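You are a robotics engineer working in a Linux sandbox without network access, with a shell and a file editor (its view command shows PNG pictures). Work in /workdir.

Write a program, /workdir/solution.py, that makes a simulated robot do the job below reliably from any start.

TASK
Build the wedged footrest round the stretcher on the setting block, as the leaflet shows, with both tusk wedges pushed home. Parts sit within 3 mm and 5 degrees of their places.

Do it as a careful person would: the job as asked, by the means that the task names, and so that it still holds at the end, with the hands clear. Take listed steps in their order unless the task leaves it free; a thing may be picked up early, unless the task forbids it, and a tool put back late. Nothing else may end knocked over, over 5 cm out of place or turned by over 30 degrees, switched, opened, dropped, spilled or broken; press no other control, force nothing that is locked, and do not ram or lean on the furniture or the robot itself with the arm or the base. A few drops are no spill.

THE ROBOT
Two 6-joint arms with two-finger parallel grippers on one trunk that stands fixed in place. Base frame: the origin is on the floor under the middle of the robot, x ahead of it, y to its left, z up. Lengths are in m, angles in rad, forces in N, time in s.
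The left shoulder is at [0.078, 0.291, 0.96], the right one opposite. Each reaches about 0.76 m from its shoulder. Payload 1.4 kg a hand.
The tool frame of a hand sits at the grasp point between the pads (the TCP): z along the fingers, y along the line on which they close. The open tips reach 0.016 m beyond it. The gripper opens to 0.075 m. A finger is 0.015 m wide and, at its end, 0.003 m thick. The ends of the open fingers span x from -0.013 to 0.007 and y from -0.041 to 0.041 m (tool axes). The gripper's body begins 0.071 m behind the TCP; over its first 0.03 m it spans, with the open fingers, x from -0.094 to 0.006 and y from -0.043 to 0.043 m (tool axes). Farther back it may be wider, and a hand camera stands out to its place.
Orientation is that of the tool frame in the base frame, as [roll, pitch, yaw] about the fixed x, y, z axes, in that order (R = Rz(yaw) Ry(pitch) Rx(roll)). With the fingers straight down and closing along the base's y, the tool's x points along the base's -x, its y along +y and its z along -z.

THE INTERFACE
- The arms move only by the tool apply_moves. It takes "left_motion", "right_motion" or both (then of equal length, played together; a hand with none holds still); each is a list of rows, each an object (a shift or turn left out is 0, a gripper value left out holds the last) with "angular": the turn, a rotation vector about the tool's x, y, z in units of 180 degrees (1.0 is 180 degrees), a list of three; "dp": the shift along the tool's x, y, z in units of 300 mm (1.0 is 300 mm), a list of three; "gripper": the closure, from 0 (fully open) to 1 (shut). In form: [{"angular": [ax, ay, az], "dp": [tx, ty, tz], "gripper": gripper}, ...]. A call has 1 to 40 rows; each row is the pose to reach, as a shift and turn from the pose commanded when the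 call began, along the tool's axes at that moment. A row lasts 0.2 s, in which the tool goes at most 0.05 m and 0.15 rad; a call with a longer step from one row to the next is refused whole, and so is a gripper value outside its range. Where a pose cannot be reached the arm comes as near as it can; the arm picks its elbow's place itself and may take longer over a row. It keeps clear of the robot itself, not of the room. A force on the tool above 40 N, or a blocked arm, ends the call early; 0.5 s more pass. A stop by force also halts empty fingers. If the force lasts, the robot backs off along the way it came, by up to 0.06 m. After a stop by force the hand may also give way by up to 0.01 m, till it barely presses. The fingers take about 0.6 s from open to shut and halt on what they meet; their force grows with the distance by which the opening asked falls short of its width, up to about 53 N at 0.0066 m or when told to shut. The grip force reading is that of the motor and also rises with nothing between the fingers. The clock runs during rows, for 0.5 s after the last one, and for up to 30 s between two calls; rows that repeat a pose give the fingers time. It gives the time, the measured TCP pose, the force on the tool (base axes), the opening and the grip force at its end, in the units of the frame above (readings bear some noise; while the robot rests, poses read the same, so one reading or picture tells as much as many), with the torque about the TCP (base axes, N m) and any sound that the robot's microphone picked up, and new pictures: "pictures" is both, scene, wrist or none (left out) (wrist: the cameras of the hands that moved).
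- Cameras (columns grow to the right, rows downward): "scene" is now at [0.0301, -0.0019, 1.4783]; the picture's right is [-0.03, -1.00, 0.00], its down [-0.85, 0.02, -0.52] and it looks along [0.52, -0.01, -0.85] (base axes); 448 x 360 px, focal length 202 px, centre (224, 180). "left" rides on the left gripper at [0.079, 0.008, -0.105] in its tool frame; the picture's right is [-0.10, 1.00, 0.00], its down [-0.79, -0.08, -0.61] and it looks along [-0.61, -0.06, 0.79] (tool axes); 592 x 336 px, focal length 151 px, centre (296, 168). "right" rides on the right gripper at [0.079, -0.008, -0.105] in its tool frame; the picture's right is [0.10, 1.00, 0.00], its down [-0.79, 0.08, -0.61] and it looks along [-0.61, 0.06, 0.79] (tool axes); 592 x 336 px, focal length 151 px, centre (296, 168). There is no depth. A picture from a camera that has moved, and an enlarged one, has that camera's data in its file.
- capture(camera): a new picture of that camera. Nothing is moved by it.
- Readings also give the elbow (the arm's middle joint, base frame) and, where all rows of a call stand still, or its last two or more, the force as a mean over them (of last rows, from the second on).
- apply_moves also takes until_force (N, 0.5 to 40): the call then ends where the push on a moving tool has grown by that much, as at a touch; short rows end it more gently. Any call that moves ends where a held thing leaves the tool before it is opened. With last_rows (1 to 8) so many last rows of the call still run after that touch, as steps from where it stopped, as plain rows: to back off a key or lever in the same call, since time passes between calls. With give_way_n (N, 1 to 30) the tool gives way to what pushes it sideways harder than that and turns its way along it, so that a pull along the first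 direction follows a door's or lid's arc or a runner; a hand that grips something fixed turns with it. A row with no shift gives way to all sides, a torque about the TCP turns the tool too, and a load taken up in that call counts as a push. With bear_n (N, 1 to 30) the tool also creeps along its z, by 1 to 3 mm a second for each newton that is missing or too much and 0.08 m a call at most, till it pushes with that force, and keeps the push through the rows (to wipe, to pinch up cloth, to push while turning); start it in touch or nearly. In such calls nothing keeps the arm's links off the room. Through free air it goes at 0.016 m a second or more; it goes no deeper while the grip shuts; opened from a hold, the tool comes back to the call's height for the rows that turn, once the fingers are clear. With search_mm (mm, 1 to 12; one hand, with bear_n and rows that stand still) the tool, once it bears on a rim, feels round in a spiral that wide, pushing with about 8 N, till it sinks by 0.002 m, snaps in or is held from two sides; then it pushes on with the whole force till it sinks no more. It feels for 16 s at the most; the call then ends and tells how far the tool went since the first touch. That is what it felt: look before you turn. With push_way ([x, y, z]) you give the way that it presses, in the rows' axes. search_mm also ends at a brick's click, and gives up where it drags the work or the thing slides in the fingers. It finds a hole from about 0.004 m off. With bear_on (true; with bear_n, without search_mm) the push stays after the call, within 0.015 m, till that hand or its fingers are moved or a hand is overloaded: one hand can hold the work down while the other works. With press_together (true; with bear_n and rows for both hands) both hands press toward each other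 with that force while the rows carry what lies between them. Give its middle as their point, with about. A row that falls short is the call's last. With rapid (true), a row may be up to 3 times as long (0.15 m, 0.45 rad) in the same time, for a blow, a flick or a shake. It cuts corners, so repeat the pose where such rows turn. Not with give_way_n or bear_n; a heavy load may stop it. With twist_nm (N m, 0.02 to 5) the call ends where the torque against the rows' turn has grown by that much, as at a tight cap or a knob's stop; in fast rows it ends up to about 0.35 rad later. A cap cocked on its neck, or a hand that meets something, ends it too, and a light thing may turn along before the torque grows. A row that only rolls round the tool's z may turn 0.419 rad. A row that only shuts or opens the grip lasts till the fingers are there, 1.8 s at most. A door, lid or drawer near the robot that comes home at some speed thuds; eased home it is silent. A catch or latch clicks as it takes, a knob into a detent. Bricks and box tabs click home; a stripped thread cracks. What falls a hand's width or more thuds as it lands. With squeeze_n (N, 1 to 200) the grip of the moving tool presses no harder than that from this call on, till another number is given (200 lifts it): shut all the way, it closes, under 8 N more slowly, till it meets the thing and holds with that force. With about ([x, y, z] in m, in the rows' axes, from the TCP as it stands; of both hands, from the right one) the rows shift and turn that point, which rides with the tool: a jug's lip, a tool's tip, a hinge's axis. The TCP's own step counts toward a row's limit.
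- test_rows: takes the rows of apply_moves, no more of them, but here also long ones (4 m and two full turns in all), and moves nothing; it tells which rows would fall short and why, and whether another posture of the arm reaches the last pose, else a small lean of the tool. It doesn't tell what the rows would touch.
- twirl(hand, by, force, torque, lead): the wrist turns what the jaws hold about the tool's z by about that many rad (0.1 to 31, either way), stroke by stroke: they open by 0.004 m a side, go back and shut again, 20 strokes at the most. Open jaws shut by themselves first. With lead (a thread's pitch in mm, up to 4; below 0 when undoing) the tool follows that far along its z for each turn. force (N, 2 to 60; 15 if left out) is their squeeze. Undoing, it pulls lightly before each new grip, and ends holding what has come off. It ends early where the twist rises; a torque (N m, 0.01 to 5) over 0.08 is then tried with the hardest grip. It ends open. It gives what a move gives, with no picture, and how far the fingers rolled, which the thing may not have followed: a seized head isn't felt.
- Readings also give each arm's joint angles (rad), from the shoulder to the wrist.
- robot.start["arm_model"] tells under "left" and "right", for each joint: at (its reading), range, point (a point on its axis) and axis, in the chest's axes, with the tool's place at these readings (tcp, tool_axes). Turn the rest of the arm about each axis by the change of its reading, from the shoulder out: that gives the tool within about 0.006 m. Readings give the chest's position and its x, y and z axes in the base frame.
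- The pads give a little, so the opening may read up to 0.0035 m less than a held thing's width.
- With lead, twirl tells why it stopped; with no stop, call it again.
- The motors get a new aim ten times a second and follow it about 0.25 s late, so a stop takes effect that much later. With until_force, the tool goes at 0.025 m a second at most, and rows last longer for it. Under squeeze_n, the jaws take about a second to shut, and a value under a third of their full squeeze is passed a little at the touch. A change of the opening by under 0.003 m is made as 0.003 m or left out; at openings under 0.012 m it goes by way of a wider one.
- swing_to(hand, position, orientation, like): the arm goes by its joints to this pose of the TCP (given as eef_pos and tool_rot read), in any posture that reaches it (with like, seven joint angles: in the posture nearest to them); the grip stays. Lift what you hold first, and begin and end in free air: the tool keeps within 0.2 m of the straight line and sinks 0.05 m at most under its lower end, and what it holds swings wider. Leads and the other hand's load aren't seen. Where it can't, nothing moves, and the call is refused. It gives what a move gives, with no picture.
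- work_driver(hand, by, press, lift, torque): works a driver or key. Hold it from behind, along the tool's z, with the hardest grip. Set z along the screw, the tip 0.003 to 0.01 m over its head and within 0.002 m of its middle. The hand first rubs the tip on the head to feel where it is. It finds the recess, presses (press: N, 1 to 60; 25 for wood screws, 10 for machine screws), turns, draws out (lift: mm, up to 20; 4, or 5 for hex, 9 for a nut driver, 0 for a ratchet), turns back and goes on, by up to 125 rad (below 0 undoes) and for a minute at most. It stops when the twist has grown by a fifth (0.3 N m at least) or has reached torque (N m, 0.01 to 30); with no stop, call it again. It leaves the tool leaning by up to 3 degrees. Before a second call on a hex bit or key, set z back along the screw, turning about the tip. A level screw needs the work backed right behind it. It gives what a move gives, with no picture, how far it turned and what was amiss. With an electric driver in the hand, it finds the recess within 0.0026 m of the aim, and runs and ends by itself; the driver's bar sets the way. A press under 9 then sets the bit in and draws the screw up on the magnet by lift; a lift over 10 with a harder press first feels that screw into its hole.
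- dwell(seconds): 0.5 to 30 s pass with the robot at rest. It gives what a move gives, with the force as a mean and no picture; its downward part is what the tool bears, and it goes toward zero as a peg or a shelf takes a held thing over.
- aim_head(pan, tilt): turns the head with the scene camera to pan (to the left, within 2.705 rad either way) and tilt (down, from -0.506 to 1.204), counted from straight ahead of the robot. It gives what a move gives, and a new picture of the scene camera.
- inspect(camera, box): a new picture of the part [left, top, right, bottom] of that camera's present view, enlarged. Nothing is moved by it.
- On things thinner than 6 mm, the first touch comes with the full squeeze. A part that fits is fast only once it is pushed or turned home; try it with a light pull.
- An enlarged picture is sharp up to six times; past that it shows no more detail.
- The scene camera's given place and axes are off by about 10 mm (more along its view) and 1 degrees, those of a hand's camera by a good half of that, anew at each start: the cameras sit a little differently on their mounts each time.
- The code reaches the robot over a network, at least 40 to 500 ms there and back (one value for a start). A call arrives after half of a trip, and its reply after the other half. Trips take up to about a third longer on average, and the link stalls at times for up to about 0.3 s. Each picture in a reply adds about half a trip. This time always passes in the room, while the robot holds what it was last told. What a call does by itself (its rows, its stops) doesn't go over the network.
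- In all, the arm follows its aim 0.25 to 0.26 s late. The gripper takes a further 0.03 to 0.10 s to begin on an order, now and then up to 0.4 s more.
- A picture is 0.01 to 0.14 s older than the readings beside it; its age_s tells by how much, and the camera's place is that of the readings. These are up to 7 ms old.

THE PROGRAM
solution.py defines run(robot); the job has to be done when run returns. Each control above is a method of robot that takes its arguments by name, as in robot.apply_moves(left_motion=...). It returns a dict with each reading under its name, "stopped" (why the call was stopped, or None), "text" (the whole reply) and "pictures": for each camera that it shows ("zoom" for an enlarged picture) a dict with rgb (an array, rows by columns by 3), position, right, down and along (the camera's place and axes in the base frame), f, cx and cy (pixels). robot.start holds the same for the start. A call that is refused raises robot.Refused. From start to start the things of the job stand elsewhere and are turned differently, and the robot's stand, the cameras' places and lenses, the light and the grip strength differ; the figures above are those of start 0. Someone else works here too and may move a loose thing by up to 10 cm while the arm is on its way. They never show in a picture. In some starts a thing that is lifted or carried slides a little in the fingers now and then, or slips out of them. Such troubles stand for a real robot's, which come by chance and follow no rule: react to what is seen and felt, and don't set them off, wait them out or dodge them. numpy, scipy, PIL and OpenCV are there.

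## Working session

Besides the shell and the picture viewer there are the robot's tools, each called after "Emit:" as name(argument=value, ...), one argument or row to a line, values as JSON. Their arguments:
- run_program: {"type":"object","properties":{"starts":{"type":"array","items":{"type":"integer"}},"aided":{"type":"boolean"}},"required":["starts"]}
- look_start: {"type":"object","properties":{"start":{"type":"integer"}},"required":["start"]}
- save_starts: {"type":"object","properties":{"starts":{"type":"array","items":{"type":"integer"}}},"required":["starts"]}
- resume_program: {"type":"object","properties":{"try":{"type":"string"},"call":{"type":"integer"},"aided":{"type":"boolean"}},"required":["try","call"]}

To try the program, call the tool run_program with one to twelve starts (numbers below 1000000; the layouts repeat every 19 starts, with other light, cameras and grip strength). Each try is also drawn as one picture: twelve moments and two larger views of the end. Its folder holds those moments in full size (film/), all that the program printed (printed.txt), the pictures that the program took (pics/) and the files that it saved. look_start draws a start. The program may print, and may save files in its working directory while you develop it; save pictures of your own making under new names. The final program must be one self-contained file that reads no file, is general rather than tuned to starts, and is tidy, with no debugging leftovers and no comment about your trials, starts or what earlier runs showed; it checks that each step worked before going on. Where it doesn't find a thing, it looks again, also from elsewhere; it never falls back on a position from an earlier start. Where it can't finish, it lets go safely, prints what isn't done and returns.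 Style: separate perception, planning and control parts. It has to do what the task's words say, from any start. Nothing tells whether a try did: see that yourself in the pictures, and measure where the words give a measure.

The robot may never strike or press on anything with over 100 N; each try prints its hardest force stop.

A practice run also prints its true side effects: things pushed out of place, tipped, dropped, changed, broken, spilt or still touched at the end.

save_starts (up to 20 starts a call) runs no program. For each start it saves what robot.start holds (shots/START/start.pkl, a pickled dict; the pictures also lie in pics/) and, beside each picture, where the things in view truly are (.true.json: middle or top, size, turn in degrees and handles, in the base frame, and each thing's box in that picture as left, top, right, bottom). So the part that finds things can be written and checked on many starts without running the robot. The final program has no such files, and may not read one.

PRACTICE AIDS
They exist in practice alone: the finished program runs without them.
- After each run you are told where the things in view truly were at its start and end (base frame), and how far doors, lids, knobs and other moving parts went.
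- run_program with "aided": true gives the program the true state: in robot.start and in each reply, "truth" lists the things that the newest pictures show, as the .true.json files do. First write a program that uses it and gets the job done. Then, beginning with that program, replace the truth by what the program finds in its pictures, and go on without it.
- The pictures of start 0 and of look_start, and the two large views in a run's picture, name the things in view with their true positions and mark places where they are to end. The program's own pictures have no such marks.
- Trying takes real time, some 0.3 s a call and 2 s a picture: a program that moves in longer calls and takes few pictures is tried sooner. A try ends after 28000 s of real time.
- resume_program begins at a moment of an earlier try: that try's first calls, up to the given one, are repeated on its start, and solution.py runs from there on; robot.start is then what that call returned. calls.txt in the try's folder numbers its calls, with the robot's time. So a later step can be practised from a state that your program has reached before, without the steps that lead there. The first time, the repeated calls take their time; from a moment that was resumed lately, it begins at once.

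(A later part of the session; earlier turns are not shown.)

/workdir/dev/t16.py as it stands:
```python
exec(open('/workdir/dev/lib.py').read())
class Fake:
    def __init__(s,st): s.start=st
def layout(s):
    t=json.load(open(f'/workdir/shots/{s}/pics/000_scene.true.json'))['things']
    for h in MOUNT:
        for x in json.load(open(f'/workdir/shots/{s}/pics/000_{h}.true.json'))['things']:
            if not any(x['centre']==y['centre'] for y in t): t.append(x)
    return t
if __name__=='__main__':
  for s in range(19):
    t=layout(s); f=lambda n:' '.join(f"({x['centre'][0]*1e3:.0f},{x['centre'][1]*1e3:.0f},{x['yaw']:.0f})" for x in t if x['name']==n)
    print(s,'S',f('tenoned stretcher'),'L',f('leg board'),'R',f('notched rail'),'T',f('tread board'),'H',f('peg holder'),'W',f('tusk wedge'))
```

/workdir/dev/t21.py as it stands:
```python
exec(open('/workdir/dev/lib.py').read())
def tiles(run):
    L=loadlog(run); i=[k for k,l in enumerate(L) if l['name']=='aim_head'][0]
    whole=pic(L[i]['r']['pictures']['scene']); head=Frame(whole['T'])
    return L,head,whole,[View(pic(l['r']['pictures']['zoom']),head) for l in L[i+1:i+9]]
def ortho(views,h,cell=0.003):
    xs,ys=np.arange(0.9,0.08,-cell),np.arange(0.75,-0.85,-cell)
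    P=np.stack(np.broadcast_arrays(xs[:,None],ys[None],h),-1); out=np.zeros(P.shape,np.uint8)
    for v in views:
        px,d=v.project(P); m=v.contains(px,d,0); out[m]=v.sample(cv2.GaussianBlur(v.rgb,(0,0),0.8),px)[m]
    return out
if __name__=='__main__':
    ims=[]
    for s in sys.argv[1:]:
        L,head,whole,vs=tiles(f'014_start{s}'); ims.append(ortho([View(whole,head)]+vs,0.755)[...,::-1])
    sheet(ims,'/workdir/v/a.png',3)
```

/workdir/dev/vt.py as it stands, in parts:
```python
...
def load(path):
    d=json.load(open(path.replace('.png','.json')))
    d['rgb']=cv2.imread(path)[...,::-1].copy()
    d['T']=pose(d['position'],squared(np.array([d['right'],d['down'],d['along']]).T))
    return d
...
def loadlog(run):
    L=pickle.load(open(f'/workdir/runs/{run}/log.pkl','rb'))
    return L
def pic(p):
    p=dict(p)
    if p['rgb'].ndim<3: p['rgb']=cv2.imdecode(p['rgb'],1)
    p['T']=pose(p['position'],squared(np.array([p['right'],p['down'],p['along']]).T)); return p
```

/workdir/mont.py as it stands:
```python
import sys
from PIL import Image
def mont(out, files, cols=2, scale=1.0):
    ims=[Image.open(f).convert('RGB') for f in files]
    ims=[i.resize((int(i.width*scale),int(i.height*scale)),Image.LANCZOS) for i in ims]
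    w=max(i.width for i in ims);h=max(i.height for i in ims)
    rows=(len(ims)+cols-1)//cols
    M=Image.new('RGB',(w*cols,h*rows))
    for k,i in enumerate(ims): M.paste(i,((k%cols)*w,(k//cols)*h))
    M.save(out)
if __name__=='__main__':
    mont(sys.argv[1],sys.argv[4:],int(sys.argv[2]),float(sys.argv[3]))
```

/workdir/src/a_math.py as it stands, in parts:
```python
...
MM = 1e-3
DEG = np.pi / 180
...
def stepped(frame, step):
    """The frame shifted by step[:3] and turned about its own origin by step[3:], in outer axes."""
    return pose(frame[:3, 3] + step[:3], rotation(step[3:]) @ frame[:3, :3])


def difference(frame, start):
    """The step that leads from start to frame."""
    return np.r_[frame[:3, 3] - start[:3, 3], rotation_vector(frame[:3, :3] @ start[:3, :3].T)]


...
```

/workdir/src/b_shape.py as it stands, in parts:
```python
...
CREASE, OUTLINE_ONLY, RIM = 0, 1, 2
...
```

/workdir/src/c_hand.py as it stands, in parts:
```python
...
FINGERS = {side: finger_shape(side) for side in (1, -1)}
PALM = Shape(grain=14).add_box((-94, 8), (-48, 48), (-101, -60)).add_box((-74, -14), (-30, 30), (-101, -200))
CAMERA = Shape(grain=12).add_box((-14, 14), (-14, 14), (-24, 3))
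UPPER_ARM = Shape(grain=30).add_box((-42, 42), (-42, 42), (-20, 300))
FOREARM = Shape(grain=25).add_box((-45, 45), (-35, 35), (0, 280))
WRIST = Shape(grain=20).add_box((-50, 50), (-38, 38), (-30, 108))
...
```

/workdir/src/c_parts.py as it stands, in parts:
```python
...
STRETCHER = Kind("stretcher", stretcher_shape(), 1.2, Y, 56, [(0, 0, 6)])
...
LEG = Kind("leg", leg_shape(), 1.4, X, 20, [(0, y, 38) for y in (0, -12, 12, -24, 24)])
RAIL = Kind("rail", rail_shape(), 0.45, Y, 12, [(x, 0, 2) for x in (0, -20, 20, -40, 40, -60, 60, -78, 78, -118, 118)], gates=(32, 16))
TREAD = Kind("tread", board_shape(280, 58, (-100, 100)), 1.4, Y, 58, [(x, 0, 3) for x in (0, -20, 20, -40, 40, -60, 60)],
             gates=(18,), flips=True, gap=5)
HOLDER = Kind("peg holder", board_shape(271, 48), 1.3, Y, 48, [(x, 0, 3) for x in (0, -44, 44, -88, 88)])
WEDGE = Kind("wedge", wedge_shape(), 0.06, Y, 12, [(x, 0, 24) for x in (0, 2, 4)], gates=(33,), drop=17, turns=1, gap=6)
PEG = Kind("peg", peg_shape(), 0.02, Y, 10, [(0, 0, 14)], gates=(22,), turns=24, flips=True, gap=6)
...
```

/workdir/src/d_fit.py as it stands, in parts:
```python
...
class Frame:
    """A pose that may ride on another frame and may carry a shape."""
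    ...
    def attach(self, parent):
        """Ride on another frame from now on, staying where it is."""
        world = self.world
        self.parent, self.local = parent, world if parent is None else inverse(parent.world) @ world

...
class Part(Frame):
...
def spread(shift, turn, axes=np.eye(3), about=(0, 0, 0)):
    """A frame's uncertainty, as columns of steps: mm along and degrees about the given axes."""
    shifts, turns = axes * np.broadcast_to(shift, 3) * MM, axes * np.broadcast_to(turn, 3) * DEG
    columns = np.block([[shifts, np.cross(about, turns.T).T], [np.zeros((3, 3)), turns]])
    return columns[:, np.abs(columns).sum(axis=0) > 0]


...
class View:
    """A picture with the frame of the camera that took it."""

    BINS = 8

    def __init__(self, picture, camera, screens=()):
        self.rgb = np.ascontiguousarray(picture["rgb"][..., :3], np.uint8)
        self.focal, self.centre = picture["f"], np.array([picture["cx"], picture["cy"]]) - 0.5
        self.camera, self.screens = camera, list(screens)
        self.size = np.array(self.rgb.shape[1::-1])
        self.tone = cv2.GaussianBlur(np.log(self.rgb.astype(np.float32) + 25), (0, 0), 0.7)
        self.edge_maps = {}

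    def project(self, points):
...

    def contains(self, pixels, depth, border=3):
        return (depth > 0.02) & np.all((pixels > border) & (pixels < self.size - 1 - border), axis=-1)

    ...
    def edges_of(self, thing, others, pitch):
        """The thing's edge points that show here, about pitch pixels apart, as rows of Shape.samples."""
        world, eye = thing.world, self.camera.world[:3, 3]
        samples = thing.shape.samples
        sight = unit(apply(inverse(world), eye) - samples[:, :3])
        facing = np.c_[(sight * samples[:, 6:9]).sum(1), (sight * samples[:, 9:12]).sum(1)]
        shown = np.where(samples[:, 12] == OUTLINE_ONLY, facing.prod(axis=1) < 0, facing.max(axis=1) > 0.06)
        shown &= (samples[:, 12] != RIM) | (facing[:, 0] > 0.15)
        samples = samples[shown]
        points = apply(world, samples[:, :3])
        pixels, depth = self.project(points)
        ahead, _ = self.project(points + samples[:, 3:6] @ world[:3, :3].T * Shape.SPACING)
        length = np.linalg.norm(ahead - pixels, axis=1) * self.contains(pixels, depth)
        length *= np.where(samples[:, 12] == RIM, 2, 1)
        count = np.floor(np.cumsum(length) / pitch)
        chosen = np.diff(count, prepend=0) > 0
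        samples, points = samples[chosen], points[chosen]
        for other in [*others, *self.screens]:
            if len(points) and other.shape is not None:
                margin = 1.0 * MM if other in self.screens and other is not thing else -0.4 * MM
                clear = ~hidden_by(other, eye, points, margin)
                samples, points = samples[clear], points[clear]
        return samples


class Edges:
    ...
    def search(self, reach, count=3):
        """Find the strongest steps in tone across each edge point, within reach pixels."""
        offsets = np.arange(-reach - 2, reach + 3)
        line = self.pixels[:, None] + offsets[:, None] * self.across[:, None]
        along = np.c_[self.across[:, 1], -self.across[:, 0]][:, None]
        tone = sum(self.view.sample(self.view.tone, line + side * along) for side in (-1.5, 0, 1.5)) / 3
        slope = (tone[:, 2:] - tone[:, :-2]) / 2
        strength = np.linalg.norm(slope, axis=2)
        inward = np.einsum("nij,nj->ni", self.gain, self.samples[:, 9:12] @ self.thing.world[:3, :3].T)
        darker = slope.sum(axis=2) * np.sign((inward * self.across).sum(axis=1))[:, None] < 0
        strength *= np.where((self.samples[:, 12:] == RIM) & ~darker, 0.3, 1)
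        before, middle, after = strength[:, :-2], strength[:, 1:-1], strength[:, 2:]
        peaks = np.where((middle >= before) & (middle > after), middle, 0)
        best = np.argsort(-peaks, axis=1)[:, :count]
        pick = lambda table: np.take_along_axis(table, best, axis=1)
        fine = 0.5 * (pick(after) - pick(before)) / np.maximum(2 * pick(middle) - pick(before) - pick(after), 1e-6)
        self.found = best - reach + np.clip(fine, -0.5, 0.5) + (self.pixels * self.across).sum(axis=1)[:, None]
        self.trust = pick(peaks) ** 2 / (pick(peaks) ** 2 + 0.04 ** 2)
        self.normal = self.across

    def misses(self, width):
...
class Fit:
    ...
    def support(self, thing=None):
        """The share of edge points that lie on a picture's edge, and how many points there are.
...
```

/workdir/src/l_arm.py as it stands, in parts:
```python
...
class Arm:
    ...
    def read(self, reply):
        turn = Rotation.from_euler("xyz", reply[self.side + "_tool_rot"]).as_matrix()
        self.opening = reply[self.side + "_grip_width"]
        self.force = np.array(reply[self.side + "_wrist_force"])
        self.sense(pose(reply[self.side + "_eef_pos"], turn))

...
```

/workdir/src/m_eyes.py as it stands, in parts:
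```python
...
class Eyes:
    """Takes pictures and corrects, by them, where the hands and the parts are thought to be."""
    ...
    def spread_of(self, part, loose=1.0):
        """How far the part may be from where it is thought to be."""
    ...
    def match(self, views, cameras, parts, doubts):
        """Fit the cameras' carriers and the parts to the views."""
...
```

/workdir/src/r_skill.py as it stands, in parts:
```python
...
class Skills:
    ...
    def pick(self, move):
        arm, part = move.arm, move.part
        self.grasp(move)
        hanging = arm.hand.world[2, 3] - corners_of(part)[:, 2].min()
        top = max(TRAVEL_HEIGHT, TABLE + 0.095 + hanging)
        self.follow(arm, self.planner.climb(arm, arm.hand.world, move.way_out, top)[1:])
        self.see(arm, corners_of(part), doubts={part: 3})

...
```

```bash
cd /workdir; sed -n 196,286p runs/016_start38/dbg.txt | cut -c1-230; cat dev/lib.py dev/t20.py; cat dev/t23.py | head -50; ls runs/016_start38 | head -30
```

```text
[234] plan rail [ 510. -438.  756.] ('right', array([26., -0.,  7.]), 'tilt', 50, 'yaw', -32, 90, 'lean', 6, 1) (0.3s)
[237] look r hand[ 0.7 -0.4 -0.   0.  -0.1 -0. ] rai:0.94/79 rai:0.99/115 |   (0.8s)
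[238]   move r err[ 0.1  0.2  1.8  0.  -0.  -0.1] lag[-0.  -0.1 -1.1 -0.   0.   0. ]
[239] look r hand[-0.4 -0.1 -0.3  0.   0.   0. ] rai:0.96/121 rai:1.00/122 |   (0.8s)
[240]   move r err[-1.8 -1.1 -0.5  0.1  0.3 -0. ] lag[ 1.1  0.5 -0.8 -0.1 -0.2  0. ]
[241]   move r err[-1.2  0.  -1.   0.1  0.3  0.1] lag[ 1.8  0.5 -0.2 -0.2 -0.3  0. ]
[242]   move r err[ 0.3  0.3 -0.5 -0.1 -0.1  0.1] lag[ 1.6  0.4  0.1 -0.1 -0.3 -0. ]
[243] opening 0 [0.011]
[244]   move r err[-2.   0.2 -2.3  0.1  0.3 -0. ] lag[ 1.2 -0.1  1.4 -0.1 -0.2  0. ]
[245]   move r err[-0.1 -0.3 -1.4 -0.1 -0.1 -0.2] lag[ 1.3  0.1  2.3 -0.  -0.2  0.1]
[246] look r hand[ 0.   0.3  0.2  0.  -0.   0. ] rai:0.77/120 rai:0.94/69 | rai[-1.8 -0.  -4.4 -0.3 -0.4 -0.2]  (1.2s)
[248] look r hand[-0.9 -0.9 -1.4 -0.   0.1 -0. ] str:0.75/4 peg:1.00/16 leg:0.80/27 rai:0.85/116 leg:0.94/244 tre:0.88/13 peg:0.50/2 | rai[-2.   0.2 -3.6 -0.7 -1.5  0.1]  (1.1s)
[249]   move r err[ 0.5 -1.6  1.   0.2  0.  -0.1] lag[-0.3  0.9 -0.6 -0.1 -0.   0.1]
[249] >> sink right  32 
[250]   move r err[ 0.4  1.4  3.   0.1 -0.3  0.2] lag[-0.6  0.1 -2.4 -0.2  0.2 -0. ]
[251]   move r err[ 0.2  0.3  0.8 -0.2 -0.1 -0.2] lag[-0.7 -0.1 -2.9 -0.1  0.3  0. ]
[253] look r hand[-1.7  0.3 -1.6 -0.1  0.1  0.1] str:0.99/160 peg:1.00/16 leg:0.97/184 rai:0.81/256 leg:0.89/378 tre:1.00/13 wed:1.00/12 wed:0.99/50 | rai[ 3.   0.2  3.1  0.2  2.1 -0.3]  (2.4s)
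[254]   move r err[ 0.7 -0.5  1.2  0.3 -0.3  0.2] lag[-1.1  0.2 -3.6 -0.3  0.5 -0.1]
[255]   move r err[-1.3 -0.5 -5.  -0.2  0.4 -0. ] lag[-0.4  0.4 -0.6 -0.1  0.2 -0. ]
[256]   move r err[-1.7  0.  -4.2 -0.1  0.5 -0.1] lag[ 0.6  0.4  1.9 -0.  -0.1 -0. ]
[257]   move r err[-0.6  0.8 -1.7 -0.2  0.4  0. ] lag[ 1.  -0.   2.9  0.1 -0.3 -0. ]
[258]   move r err[ 1.4 -0.3  3.1 -0.1 -0.1  0. ] lag[ 0.2  0.1  1.1  0.2 -0.2 -0. ]
[259]   move r err[ 2.8  0.8  9.7  0.5 -1.5 -0.2] lag[-0.6 -0.1  1.1  0.   0.2  0. ]
[260]   move r err[ 2.7  1.1 12.2  0.7 -1.4  0. ] lag[-1.5 -0.4  1.1 -0.2  0.6  0. ]
[261]   move r err[-2.1 -0.3  3.7 -0.1  0.5  0.2] lag[-0.2 -0.3 -1.2 -0.1  0.4 -0.1]
[262]   move r err[-0.4 -1.6 -4.4 -0.1  0.5 -0.1] lag[-0.   0.7  1.5 -0.1  0.1 -0.1]
[263]   move r err[-1.6 -0.1  0.  -0.2  0.3  0. ] lag[ 1.   0.8  1.4  0.1 -0.1 -0.1]
[264]   move r err[ 0.2  0.7 -1.3  0.   0.1 -0.1] lag[ 0.8  0.4  2.2  0.  -0.2 -0. ]
[265]   move r err[ 2.1  2.3  9.5  0.7 -1.   0.4] lag[ 0.2 -0.3  2.2 -0.2  0.1 -0.1]
[266]   move r err[ 2.3  2.8 12.2  1.1 -1.2  0.3] lag[-0.5 -1.2  2.2 -0.5  0.4 -0.2]
[267]   move r err[-1.4 -2.6  2.2 -0.6  0.6 -0.5] lag[ 0.4  0.4  0.9 -0.1  0.1  0.1]
[268]   move r err[-0.3  0.5 -0.1 -0.1  0.3  0. ] lag[ 0.5  0.1  1.  -0.1 -0.1  0.1]
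[270] look r hand[-0.4  0.3 -0.4  0.   0.   0.2] str:1.00/161 peg:1.00/17 leg:0.99/191 rai:0.87/258 leg:0.94/372 tre:1.00/14 wed:1.00/12 wed:1.00/50 |   (1.1s)
[271]   move r err[-0.   0.8 -0.2  0.   0.   0. ] lag[ 0.6 -0.4  1.1 -0.1 -0.1  0. ]
[272]   move r err[-0.8 -0.3 -0.  -0.   0.  -0.1] lag[ 0.8 -0.3  1.1 -0.1 -0.1  0.1]
[272] >> sink right  16 
[273]   move r err[-0.3 -1.5  0.9 -0.4 -0.1 -0.1] lag[ 1.   0.6  0.5  0.2 -0.1  0.1]
[274]   move r err[ 0.5 -0.4 -2.1  0.2  0.1 -0.1] lag[ 0.7  0.9  1.8  0.  -0.1  0.2]
[276] look r hand[ 0.6 -0.3  0.  -0.2 -0.  -0. ] str:1.00/178 peg:1.00/31 leg:0.99/167 rai:0.89/246 leg:0.99/312 wed:1.00/12 wed:0.98/84 |   (1.1s)
[277]   move r err[ 1.  -0.6  2.5 -0.2 -0.2  0. ] lag[ 0.1  1.2  0.3  0.1 -0.   0.2]
[278]   move r err[-0.4 -0.7 -1.3 -0.1 -0.1  0.1] lag[0.3 1.7 1.  0.2 0.1 0.1]
[279]   move r err[ 0.7 -0.5  0.5 -0.3  0.1 -0.1] lag[-0.1  2.   0.7  0.3  0.   0.2]
[280]   move r err[-0.   0.2  2.   0.   0.1 -0. ] lag[-0.1  1.9 -0.5  0.3 -0.   0.2]
[281]   move r err[ 4.   0.7  9.9  0.4 -1.  -0.2] lag[-1.3  1.7 -0.5  0.2  0.3  0.2]
[282]   move r err[ 4.1  0.8 12.7  0.9 -1.5 -0. ] lag[-2.5  1.4 -0.5 -0.1  0.7  0.3]
[283]   move r err[-1.4 -0.9 -0.6 -0.2  0.7 -0. ] lag[-1.7  2.  -0.1 -0.   0.3  0.3]
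[284]   move r err[-2.4  0.1  1.7 -0.1  0.3  0.1] lag[-0.2  1.9 -1.1  0.1  0.1  0.2]
[285]   move r err[-0.5  1.   0.1  0.   0.2  0. ] lag[ 0.1  1.3 -1.2  0.1 -0.   0.2]
[286]   move r err[ 0.1  2.  -0.8  0.4 -0.2  0.3] lag[-0.   0.2 -0.7 -0.2  0.1 -0. ]
[287]   move r err[ 0.8 -0.8  2.1 -0.1 -0.2 -0.2] lag[-0.5  0.6 -1.9 -0.1  0.2  0.1]
[288]   move r err[-0.8  1.2 -1.   0.   0.1 -0. ] lag[ 0.  -0.1 -1.4 -0.1  0.1  0.1]
[289]   move r err[ 0.2  0.3 -1.3  0.1  0.1  0.1] lag[-0.1 -0.3 -0.6 -0.2  0.1  0. ]
[290]   move r err[ 0.4  1.3  9.   0.7 -0.7  0.2] lag[-0.2 -0.7 -0.6 -0.4  0.3 -0. ]
[291]   move r err[-1.   2.  10.8  0.9 -0.   0.3] lag[ 0.1 -1.3 -0.6 -0.7  0.3 -0.1]
[292]   move r err[ 0.7 -0.2  2.2 -0.6  0.1 -0. ] lag[-0.3 -1.2 -1.9 -0.4  0.2 -0.1]
[294] look r hand[-0.7 -0.1  0.  -0.2  0.   0.2] str:0.98/170 peg:1.00/23 leg:0.97/169 rai:0.90/250 leg:0.97/329 wed:1.00/11 wed:0.92/83 |   (1.1s)
[295]   move r err[-0.5 -0.2 -0.2  0.   0.2  0. ] lag[-0.  -1.1 -1.8 -0.4  0.1 -0.1]
[296]   move r err[ 3.3  1.1  9.6  0.6 -1.2  0.1] lag[-1.  -1.4 -1.8 -0.5  0.5 -0.1]
[297]   move r err[ 3.3 -0.3 12.8  0.7 -1.4  0.4] lag[-2.  -1.3 -1.8 -0.7  0.9 -0.3]
[298]   move r err[-2.2 -0.3  1.6 -0.4  0.6 -0.2] lag[-0.7 -1.1 -2.7 -0.5  0.5 -0.1]
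[299]   move r err[-0.4  0.5 -0.9  0.1  0.2  0.3] lag[-0.4 -1.4 -2.2 -0.5  0.4 -0.3]
[300]   move r err[-0.2 -0.6 -1.4 -0.1  0.1  0. ] lag[-0.3 -1.  -1.3 -0.5  0.3 -0.3]
[301]   move r err[-0.5 -0.9 -1.  -0.2  0.2 -0.2] lag[-0.  -0.5 -0.7 -0.4  0.2 -0.2]
[302]   move r err[-0.6 -0.5 -1.3 -0.4  0.1 -0.3] lag[ 0.3 -0.2  0.1 -0.1  0.2 -0. ]
[303]   move r err[-0.2 -0.4  0.3 -0.2  0.3 -0.1] lag[ 0.4  0.1 -0.1 -0.   0.   0.1]
[304]   move r err[-1.  -0.1  7.4  0.5 -0.1  0.1] lag[ 0.7  0.1 -0.1 -0.1  0.   0. ]
[305]   move r err[-0.8  1.3 10.7  0.7  0.1  0.2] lag[ 1.  -0.3 -0.1 -0.4 -0.  -0. ]
[306]   move r err[ 2.7 -0.3  6.5 -0.1 -0.6  0.1] lag[-0.7 -0.1 -4.  -0.3  0.4 -0.1]
[307]   move r err[-0.6  0.8 -3.1  0.1  0.1  0. ] lag[-0.3 -0.6 -2.1 -0.4  0.3 -0.1]
[308]   move r err[-0.7 -0.3 -1.6 -0.2  0.1  0.1] lag[ 0.1 -0.4 -1.2 -0.2  0.2 -0.2]
[309]   move r err[-0.7 -0.2 -1.3 -0.3  0.3 -0.2] lag[ 0.5 -0.2 -0.4 -0.1  0.1 -0.1]
[310]   move r err[-0.7  0.1 -0.9  0.1 -0.1  0. ] lag[ 0.9 -0.3  0.2 -0.1  0.1 -0.1]
[312] look r hand[ 0.7 -0.2 -0.2  0.  -0.1 -0.2] str:0.98/177 peg:1.00/30 leg:0.98/163 rai:0.95/241 leg:0.94/314 wed:1.00/11 wed:0.69/85 | rai[ 0.7 -0.4  3.5  0.9 -0.6  0. ]  (1.6s)
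[313]   move r err[ 1.6  3.   4.4  0.2 -0.6  0.3] lag[-0.1 -2.1 -2.5 -0.2  0.5 -0.3]
[314]   move r err[ 0.1 -0.6 -2.1 -0.1  0.4 -0.1] lag[-0.1 -1.7 -1.2 -0.2  0.3 -0.2]
[315]   move r err[ 1.7 -0.   6.7  0.3 -0.6 -0.1] lag[-0.6 -1.7 -1.2 -0.3  0.4 -0.2]
[316]   move r err[ 2.7 -0.4 10.5  0.8 -1.   0.1] lag[-1.5 -1.6 -1.2 -0.5  0.7 -0.2]
[317]   move r err[-2.   0.4 -1.8 -0.1  0.6 -0.1] lag[-0.3 -1.8 -0.2 -0.4  0.3 -0.2]
[318]   move r err[-0.5 -0.8 -1.3 -0.1  0.4 -0.1] lag[ 0.  -1.4  0.6 -0.4  0.1 -0.1]
[319]   move r err[-0.2  0.   2.8 -0.   0.   0. ] lag[ 0.2 -1.4 -1.1 -0.4  0.1 -0.2]
[320]   move r err[-0.2 -1.  -2.2 -0.2  0.1 -0.1] lag[ 0.3 -0.7  0.2 -0.3  0.  -0.1]
[321]   move r err[-0.4 -0.5 -1.7 -0.4  0.3 -0.1] lag[ 0.5 -0.4  1.2 -0.  -0.2 -0.1]
[322]   move r err[ 0.4  0.4  1.7  0.1 -0.4  0. ] lag[ 0.4 -0.6  1.2 -0.1 -0.1 -0.1]
[323]   move r err[-0.5  1.3 11.7  0.4 -0.4 -0.1] lag[ 0.6 -0.9  1.2 -0.2  0.  -0.1]
[324]   move r err[-0.5 -0.1 -0.3 -0.1 -0.2 -0.1] lag[0. 0. 0. 0. 0. 0.]
[325] opening 0.019200000000000002 [0.0192]
[326]   move r err[ 0.5  0.4  3.4  0.3 -0.5  0. ] lag[-0.3 -0.3 -2.1 -0.2  0.3 -0. ]
[327]   move r err[-2.5  0.4 -1.5 -0.2  0.5  0. ] lag[ 1.2 -0.5 -1.2 -0.1 -0.  -0. ]
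[329] look r hand[-0.2  0.   1.   0.2 -0.  -0.1] str:0.99/195 peg:1.00/45 leg:0.98/279 rai:1.00/255 leg:0.97/543 tre:1.00/20 wed:1.00/11 wed:1.00/13 |   (1.4s)
[329] FITTED rail 0 1 [-0.3  0.  -0. ] 1.2 738s
[329] plan rail [ 517. -317.  756.] ('right', array([-4.,  0.,  9.]), 'tilt', 30, 'yaw', 4, 89, 'lean', 0, 1) (0.1s)
import json,sys,glob,pickle,time,os
for _f in open('/workdir/dev/order.txt').read().split():
    if os.path.exists(f'/workdir/src/{_f}.py'): exec(compile(open(f'/workdir/src/{_f}.py').read(),_f,'exec'))
np.set_printoptions(precision=4, suppress=True, linewidth=160)
_v=open('/workdir/dev/vt.py').read()
exec(_v[_v.index('def load(path)'):].replace("exec(open('/workdir/src/k_kin.py').read())",''))
exec(open('/workdir/dev/aid.py').read())
exec(open('/workdir/dev/lib.py').read())
L=loadlog(sys.argv[1]); last=None
for i,l in enumerate(L):
    w=[(t['centre'],t['tilt']) for t in l['r'].get('truth',[]) if t['name']==sys.argv[2] and float(sys.argv[3])<t['centre'][2]<float(sys.argv[4])]
    if w and w!=last: print(i,l['r'].get('clock'),w); last=w
exec(open('/workdir/dev/t21.py').read().split('if __name__')[0])
exec(open('/workdir/dev/t16.py').read().split('if __name__')[0].split('\n',1)[1])
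ims=[]
for s,kind,idx in ((19,LEG,4),(25,LEG,4),(26,RAIL,6),(22,RAIL,6)):
    L,head,whole,vs=tiles(f'014_start{s}'); M=TableMap(View(whole,head),vs); T=truth_parts(layout(s%19)); t=T[idx]
    C=M.candidates(kind,pose((0,0,t.world[2,3])),[p for p in T if p.kind in(STRETCHER,TREAD,HOLDER)],30)
    print(s,t.world[:2,3],[(i,np.round((c[:2,3]-t.world[:2,3])*1e3),round(wrapped(yaw_of(c)-yaw_of(t.world),np.pi)/DEG)) for i,c in enumerate(C) if np.linalg.norm(c[:2,3]-t.world[:2,3])<0.07])
    r,c=np.round(M.cells(t.world[:3,3])[::-1]).astype(int)
    crop=lambda a:cv2.resize(np.ascontiguousarray(a[r-55:r+55,c-55:c+55][::-1,::-1]).astype(np.uint8),None,fx=2.6,fy=2.6)
    g=lambda a:np.dstack([a*255]*3); h=(0.776,0.848) if kind is LEG else (0.74,0.772)
    ims+=[crop(np.clip(M.colours(0.756)[...,::-1],0,255)),crop(g(np.minimum(M.wood(h[0]),M.wood(h[1]))))]
sheet(ims,'/workdir/v/a.png',4)
calls.txt
dbg.txt
film
film.png
log.pkl
looks.pkl
ov_0017.jpg
ov_0019.jpg
ov_0025.jpg
ov_0027.jpg
ov_0029.jpg
ov_0039.jpg
ov_0042.jpg
ov_0044.jpg
ov_0051.jpg
ov_0053.jpg
ov_0056.jpg
ov_0064.jpg
ov_0069.jpg
ov_0071.jpg
ov_0073.jpg
ov_0081.jpg
ov_0083.jpg
ov_0086.jpg
ov_0091.jpg
ov_0098.jpg
ov_0103.jpg
ov_0105.jpg
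ov_0106.jpg
ov_0110.jpg
```

```bash
cd /workdir; d=runs/016_start38; python3 mont.py v/a.png 2 1.0 $d/ov_0239.jpg $d/ov_0246.jpg $d/ov_0248.jpg; python3 mont.py v/b.png 1 1.0 $d/ov_0276.jpg $d/ov_0312.jpg $d/ov_0329.jpg; cat dev/vt.py | sed -n '/def load/,$p'; cat dev/aid.py
```

```text
def load(path):
    d=json.load(open(path.replace('.png','.json')))
    d['rgb']=cv2.imread(path)[...,::-1].copy()
    d['T']=pose(d['position'],squared(np.array([d['right'],d['down'],d['along']]).T))
    return d
def truth_things(truth,S):
    return [Frame(pose(t['centre'],rotation(Z*t['yaw']*DEG)),S[t['name']],name=t['name']) for t in truth if t['name'] in S]
def overlay(fit,view,scale=1.5):
    im=cv2.resize(view.rgb[...,::-1],None,fx=scale,fy=scale,interpolation=cv2.INTER_CUBIC)
    for e in fit.edges:
        if e.view is view:
            w=e.misses(1.2)[1] if hasattr(e,'found') else np.zeros(len(e.pixels))
            for p,ww in zip(e.pixels,w):
                q=((p+0.5)*scale-0.5)*16
                cv2.circle(im,(int(q[0]),int(q[1])),18,(0,200,0) if ww>0.45 else (255,0,255),-1,cv2.LINE_AA,4)
    return im
def sheet(ims,path,cols=2):
    h=max(i.shape[0] for i in ims);w=max(i.shape[1] for i in ims);rows=(len(ims)+cols-1)//cols
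    M=np.zeros((h*rows,w*cols,3),np.uint8)
    for k,i in enumerate(ims): M[(k//cols)*h:(k//cols)*h+i.shape[0],(k%cols)*w:(k%cols)*w+i.shape[1]]=i
    cv2.imwrite(path,M)
from scipy.spatial import cKDTree
from scipy.spatial.transform import Rotation as Rot
def read(r,h): return pose(r[h+'_eef_pos'],Rot.from_euler('xyz',r[h+'_tool_rot']).as_matrix())
MOUNT={'left':pose([0.0792,0.0077,-0.1048],rotation([-0.4967,-0.5477,1.6018])),'right':pose([0.0792,-0.0077,-0.1048],rotation([-0.5338,-0.4842,1.4153]))}
def shape_fit(fits,make,g,keys,S,iters=4,prior=2.0,reach=(5,3)):
    g0=dict(g)
    for it in range(iters):
        D={}
        for k in keys:
            g2=dict(g);g2[k]+=0.003; S2=make(g2); D[k]={}
            for n in S:
                if len(S2[n].samples)!=len(S[n].samples):
                    g2[k]-=0.006; S3=make(g2); g2[k]+=0.006
                    D[k][n]=(S[n].samples[:,:3]-S3[n].samples[:,:3])/0.003 if len(S3[n].samples)==len(S[n].samples) else 0*S[n].samples[:,:3]
                else: D[k][n]=(S2[n].samples[:,:3]-S[n].samples[:,:3])/0.003
                D[k][n][np.abs(D[k][n]).max(1)>0.005]=0
        trees={n:cKDTree(S[n].samples[:,:3]) for n in S}
        H=np.eye(len(keys))/prior**2; b=-np.array([g[k]-g0[k] for k in keys])/prior**2; rs=[]
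        for f in fits:
            f.refine(reach); m=len(f.state); A=np.zeros((m+len(keys),)*2); A[:m,:m]=np.eye(m); c=np.r_[-f.state,np.zeros(len(keys))]
            for e in f.edges:
                idx=trees[e.thing.name].query(e.samples[:,:3])[1]
                Jp=np.einsum('ni,nik->nk',e.normal,e.jacobian(f.unknowns))
                gl=np.einsum('ni,nij->nj',e.normal,e.gain)@e.thing.world[:3,:3]
                Js=np.stack([(gl*D[k][e.thing.name][idx]).sum(1) for k in keys],1)
                J=np.hstack([Jp,Js]); gaps,w=e.misses(1.5 if it<iters-2 else 1.0); A+=(J.T*w)@J; c+=(J.T*w)@gaps; rs.append(gaps[w>0.4])
            Ai=np.linalg.inv(A[:m,:m]); H+=A[m:,m:]-A[m:,:m]@Ai@A[:m,m:]; b+=c[m:]-A[m:,:m]@Ai@c[:m]
        d=np.linalg.solve(H,b)
        for k,v in zip(keys,d): g[k]+=v
        S2=make(g)
        for n in S: S[n].__dict__.update(S2[n].__dict__)
        print('rms',np.concatenate(rs).std(),len(np.concatenate(rs)),np.abs(d).max())
    sd=np.sqrt(np.diag(np.linalg.inv(H)))
    print(', '.join(f'{k}={g[k]:.2f}(±{s:.2f})' for k,s in zip(keys,sd)))
    for f in fits: f.refine((3,))
exec(open('/workdir/src/k_kin.py').read())
def loadlog(run):
    L=pickle.load(open(f'/workdir/runs/{run}/log.pkl','rb'))
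    return L
def pic(p):
    p=dict(p)
    if p['rgb'].ndim<3: p['rgb']=cv2.imdecode(p['rgb'],1)
    p['T']=pose(p['position'],squared(np.array([p['right'],p['down'],p['along']]).T)); return p


KINDS={'leg board':LEG,'tenoned stretcher':STRETCHER,'notched rail':RAIL,'tread board':TREAD,'peg holder':HOLDER,'tusk wedge':WEDGE,'walnut peg':PEG}
def truth_parts(truth):
    return [Part(KINDS[t['name']],upright(t['centre'],t['yaw']*DEG)) for t in truth if t['name'] in KINDS]
```

View /workdir/v/a.png

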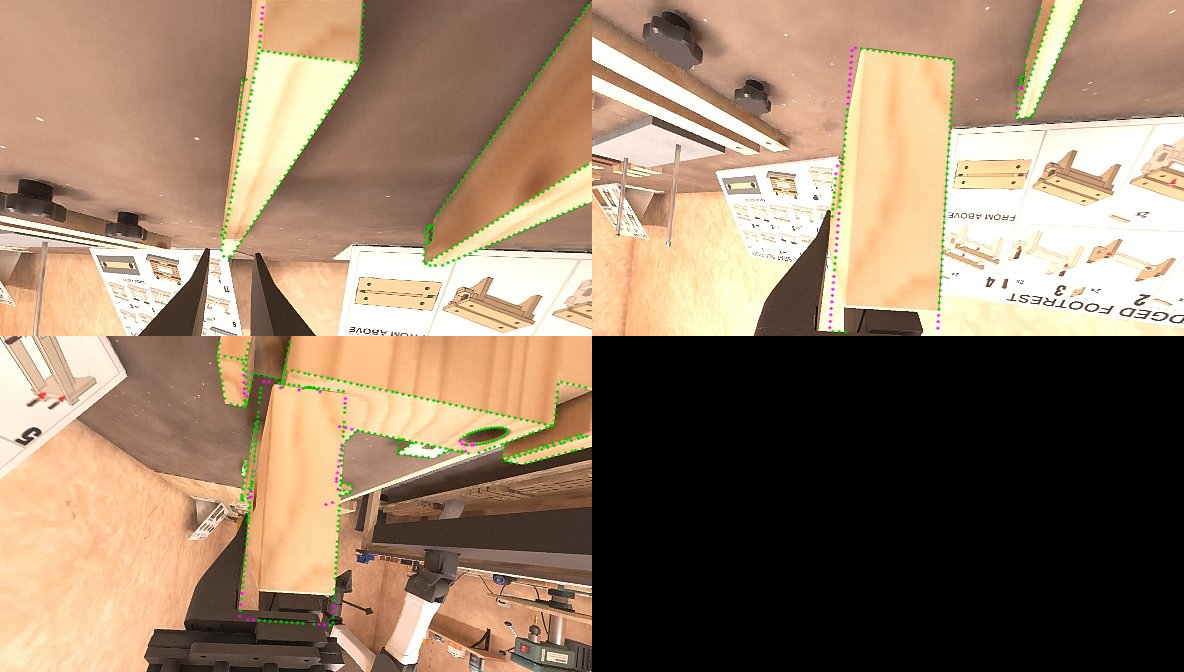

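View /workdir/v/b.png

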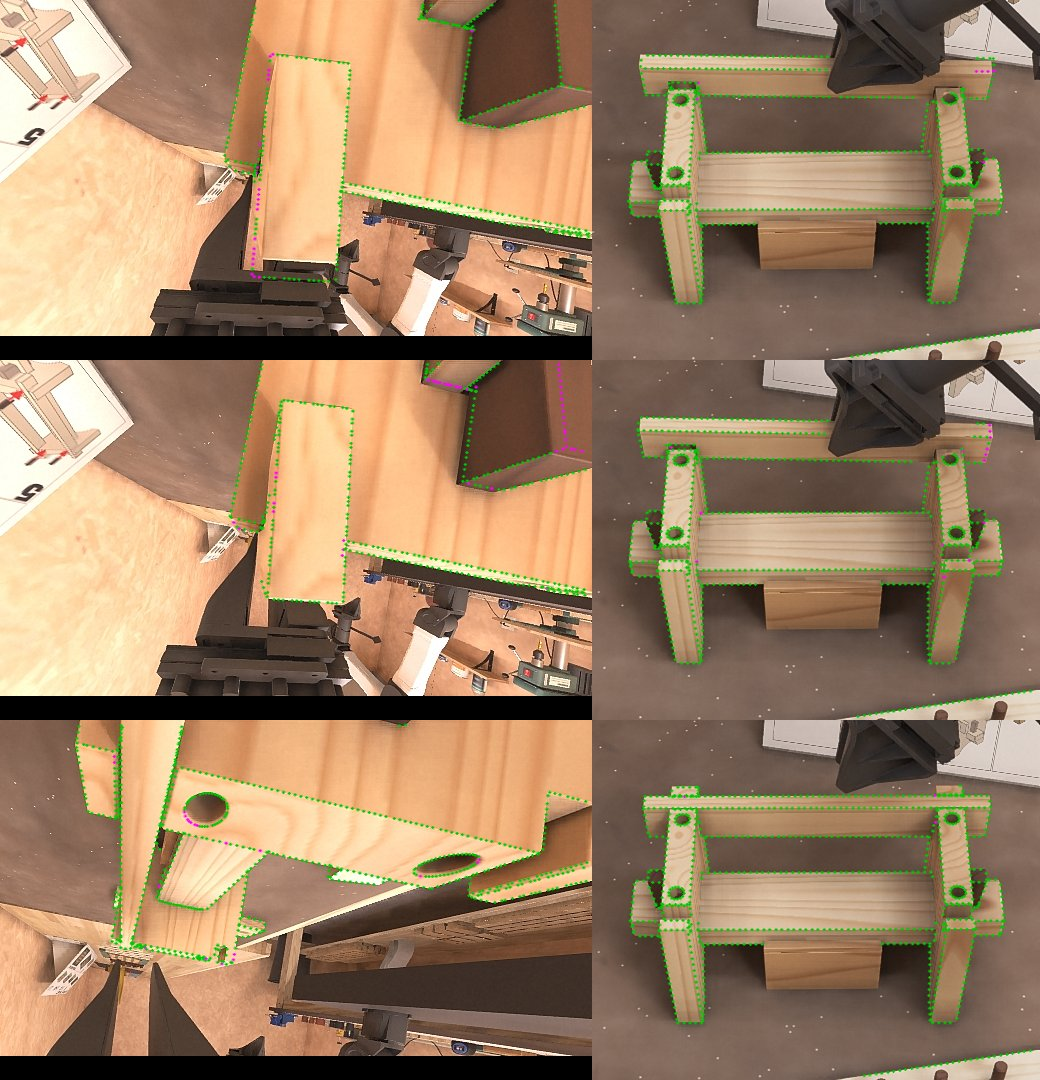

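```bash
cd /workdir; cp -r src /tmp/src_ctx6_start; cat > dev/relook.py <<'E'
exec(open('/workdir/dev/lib.py').read())
NK={k.name:k for k in (STRETCHER,LEG,RAIL,TREAD,HOLDER,WEDGE,PEG)}
class FakeArm:
    pass
def rebuild(L,lk):
    """views, hand frame, head frame, parts (held one rides on hand)"""
    hand=Frame(lk['hand'],PALM); cam=Frame(lk['mount'],CAMERA,hand); head=Frame(lk['head']) if lk['head'] is not None else None
    shapes=[PALM,FINGERS[1],FINGERS[-1],CAMERA,UPPER_ARM,FOREARM,WRIST]; own=0 if lk['arm']=='left' else 1
    scr=[[Frame(w,s) for w,s in zip(a,shapes)] for a in lk['screens']]
    for f in scr[own][:4]: f.attach(hand)
    parts=[Part(NK[n],w) for n,w,_ in lk['parts']]; held=None
    for p,(n,w,par) in zip(parts,lk['parts']):
        if par=='hand': p.attach(hand); held=p
        elif par=='stretcher': p.attach(parts[0])
        elif par=='peg holder': p.attach(parts[1])
    views=[]
    for k,c in enumerate(lk['cams']):
        P=pic(L[lk['n']-len(lk['cams'])+1+k]['r']['pictures']['zoom'])
        views.append(View(P,head if c=='scene' else cam,scr[0]+scr[1] if c=='scene' else scr[own][:3]+scr[1-own]))
    return views,hand,head,parts,held
def looks(run): return pickle.load(open(f'/workdir/runs/{run}/looks.pkl','rb'))
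E
cat > dev/t26.py <<'E'
exec(open('/workdir/dev/relook.py').read())
run='016_start38'; L=loadlog(run); K={k['n']:k for k in looks(run)}
good=rebuild(L,K[312])[4].local
E_=Eyes.__new__(Eyes); rng=np.random.default_rng(1)
for doubt in (1,1.5,3):
  for n in (246,248,253,276,312):
    out=[]
    for t in range(6):
        views,hand,head,parts,held=rebuild(L,K[n])
        E_.bench=type('B',(),{'things':lambda s:parts})()
        held.local=good.copy(); c=E_.spread_of(held,1.3); held.local=stepped(good,c@rng.standard_normal(c.shape[1]))
        vis=[p for p in parts if p is held or any(len(v.edges_of(p,[],20))>2 for v in views)]
        fit=E_.match(views,{hand:spread(0.8,0.2),**({head:spread(2,.1)} if head else {})},vis,{held:doubt})
        d=difference(held.local,good); out.append(f'{np.linalg.norm(d[:3])*1e3:.1f}/{np.linalg.norm(d[3:])/DEG:.1f}/{fit.support(held)[0]:.2f}')
    print(doubt,n,*out)
E
time python3 dev/t26.py
```

```text
1 246 0.6/0.9/0.71 1.2/1.1/0.96 1.0/1.0/0.99 1.2/1.7/0.62 2.6/1.1/0.40 3.1/1.6/0.43
1 248 1.0/1.1/0.75 0.3/0.7/0.97 1.2/1.2/0.96 1.4/1.0/0.63 0.4/0.5/0.99 2.2/1.6/0.85
1 253 0.6/0.9/1.00 1.2/0.3/0.75 1.2/0.5/0.87 0.4/0.9/0.98 0.3/0.2/0.83 1.6/0.4/0.85
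1 276 1.0/0.5/0.75 0.8/0.6/0.76 4.1/2.7/0.76 0.6/0.9/0.96 2.1/0.8/0.74 0.7/1.0/0.80
1 312 0.4/0.3/0.98 0.2/0.2/0.98 1.7/1.3/0.86 0.8/1.8/0.86 0.1/0.1/0.97 1.6/1.1/0.82
1.5 246 2.2/1.7/0.96 1.1/1.0/0.99 2.3/1.3/0.77 2.8/1.9/0.98 1.3/1.1/0.98 2.1/1.6/0.96
1.5 248 0.2/0.7/0.98 0.5/0.4/0.94 0.6/1.0/0.97 2.6/1.1/0.85 3.2/2.1/0.79 0.4/0.4/0.98
1.5 253 0.7/1.0/0.99 0.5/0.9/0.98 1.1/1.1/0.99 0.4/0.9/0.99 0.7/1.0/0.99 0.2/0.7/0.98
1.5 276 0.2/1.1/0.97 0.1/1.2/0.96 0.1/1.1/0.97 0.4/1.3/0.97 0.3/1.2/0.97 0.7/0.9/0.95
1.5 312 0.4/0.2/0.98 0.4/0.2/0.98 0.8/0.4/0.99 0.3/0.2/0.98 0.4/0.2/0.98 0.6/0.3/0.98
3 246 2.6/1.8/0.99 2.1/1.9/0.76 4.8/1.3/0.79 2.5/1.8/0.98 2.7/1.9/0.97 2.1/1.5/0.77
3 248 3.4/0.7/0.84 4.0/1.0/0.81 7.7/1.8/0.85 3.8/1.0/0.85 3.4/0.7/0.84 2.7/0.9/0.85
3 253 0.7/0.9/0.99 0.9/1.0/0.99 0.5/0.9/0.99 0.8/1.0/0.98 0.3/0.8/0.99 0.3/0.8/0.99
3 276 0.1/1.1/0.96 0.1/1.1/0.97 0.0/1.2/0.97 0.4/1.0/0.96 0.1/1.1/0.96 0.3/1.3/0.97
3 312 0.2/0.1/0.98 0.4/0.2/0.97 0.2/0.1/0.97 0.5/0.3/0.98 0.7/0.3/1.00 1.2/0.6/0.99
real	0m29.396s
user	0m29.277s
sys	0m0.252s
```

```bash
cd /workdir; python3 - <<'E'
import re
p='src/d_fit.py'; s=open(p).read()
s=s.replace('''    BINS = 8

    def __init__(self, picture''','''    BINS, FINEST = 8, 0.25 * MM

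    def __init__(self, picture''')
s=s.replace('''    def contains(self, pixels''','''    def coarseness(self, depth):
        """How many pixels count as one: close by, they are finer than the shapes are known."""
        return np.maximum(1, self.focal * self.FINEST / np.maximum(depth, 0.01))

    def contains(self, pixels''')
s=s.replace('''        length *= np.where(samples[:, 12] == RIM, 2, 1)''','''        length *= np.where(samples[:, 12] == RIM, 2, 1) / self.coarseness(depth)''')
s=s.replace('''        offsets = np.arange(-reach - 2, reach + 3)
        line = self.pixels[:, None] + offsets[:, None] * self.across[:, None]
        along = np.c_[self.across[:, 1], -self.across[:, 0]][:, None]
''','''        offsets, coarse = np.arange(-reach - 2, reach + 3), self.view.coarseness(self.depth)[:, None]
        line = self.pixels[:, None] + offsets[:, None] * (coarse * self.across)[:, None]
        along = (coarse * np.c_[self.across[:, 1], -self.across[:, 0]])[:, None]
''')
s=s.replace('''        self.found = best - reach + np.clip(fine, -0.5, 0.5) + (self.pixels * self.across).sum(axis=1)[:, None]
        self.trust = pick(peaks) ** 2 / (pick(peaks) ** 2 + 0.04 ** 2)
        self.normal = self.across
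''','''        self.normal = self.across / coarse
        self.found = best - reach + np.clip(fine, -0.5, 0.5) + (self.pixels * self.normal).sum(axis=1)[:, None]
        self.trust = pick(peaks) ** 2 / (pick(peaks) ** 2 + 0.04 ** 2)
''')
open(p,'w').write(s)
E
time python3 dev/t26.py
```

```text
1 246 1.0/1.1/0.97 0.3/0.7/1.00 0.5/0.6/1.00 0.5/1.8/0.77 1.6/0.4/1.00 2.5/1.2/0.78
1 248 1.1/1.1/0.88 0.5/0.8/1.00 1.4/1.2/1.00 1.0/0.5/0.86 0.2/0.5/0.98 2.1/1.5/0.89
1 253 0.1/0.9/0.99 0.8/0.3/0.90 0.4/0.8/1.00 0.6/1.1/1.00 0.1/0.6/0.99 0.6/0.4/0.89
1 276 0.7/0.8/0.84 0.2/0.5/0.82 2.9/2.3/0.77 0.8/0.8/0.98 0.3/0.5/0.83 0.5/1.2/0.98
1 312 0.4/0.5/0.98 0.2/0.2/0.99 1.9/1.0/0.87 0.7/1.6/0.87 0.2/0.2/0.98 1.6/1.0/0.84
1.5 246 0.9/1.3/1.00 1.1/0.2/1.00 2.3/2.0/0.85 1.4/1.4/1.00 0.6/0.7/1.00 0.6/1.0/1.00
1.5 248 0.2/0.6/0.99 0.6/0.3/0.98 0.5/1.0/1.00 2.1/1.4/0.88 2.4/2.2/0.87 0.6/0.4/1.00
1.5 253 0.8/1.0/1.00 0.4/1.0/0.99 1.1/1.2/1.00 0.3/1.0/0.99 0.5/1.0/1.00 0.2/0.8/0.99
1.5 276 0.3/1.1/0.97 0.2/1.3/0.97 0.2/1.1/0.97 0.5/1.3/0.97 0.3/1.1/0.96 0.9/0.8/0.97
1.5 312 0.3/0.2/0.98 0.2/0.1/0.99 0.9/0.4/1.00 0.2/0.4/0.98 0.5/0.2/0.99 0.4/0.3/0.99
3 246 2.2/1.4/0.86 2.3/2.3/0.78 3.7/1.2/0.88 0.6/0.9/1.00 0.9/1.1/1.00 2.0/1.9/0.85
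3 248 2.1/1.3/0.88 1.8/1.7/0.75 2.2/1.3/0.84 2.8/2.2/0.85 2.2/1.8/0.91 2.6/2.3/0.88
3 253 0.6/0.9/1.00 1.1/1.1/1.00 0.7/1.0/1.00 0.7/1.0/1.00 0.3/0.9/0.99 0.5/1.0/1.00
3 276 0.2/1.1/0.98 0.2/1.1/0.98 0.1/1.2/0.99 0.6/0.9/0.99 0.2/1.2/0.97 0.3/1.4/0.97
3 312 0.3/0.2/0.98 0.2/0.2/0.98 0.1/0.0/0.99 0.7/0.3/0.99 0.7/0.4/0.99 1.1/0.6/0.99
real	0m30.163s
user	0m30.092s
sys	0m0.268s
```

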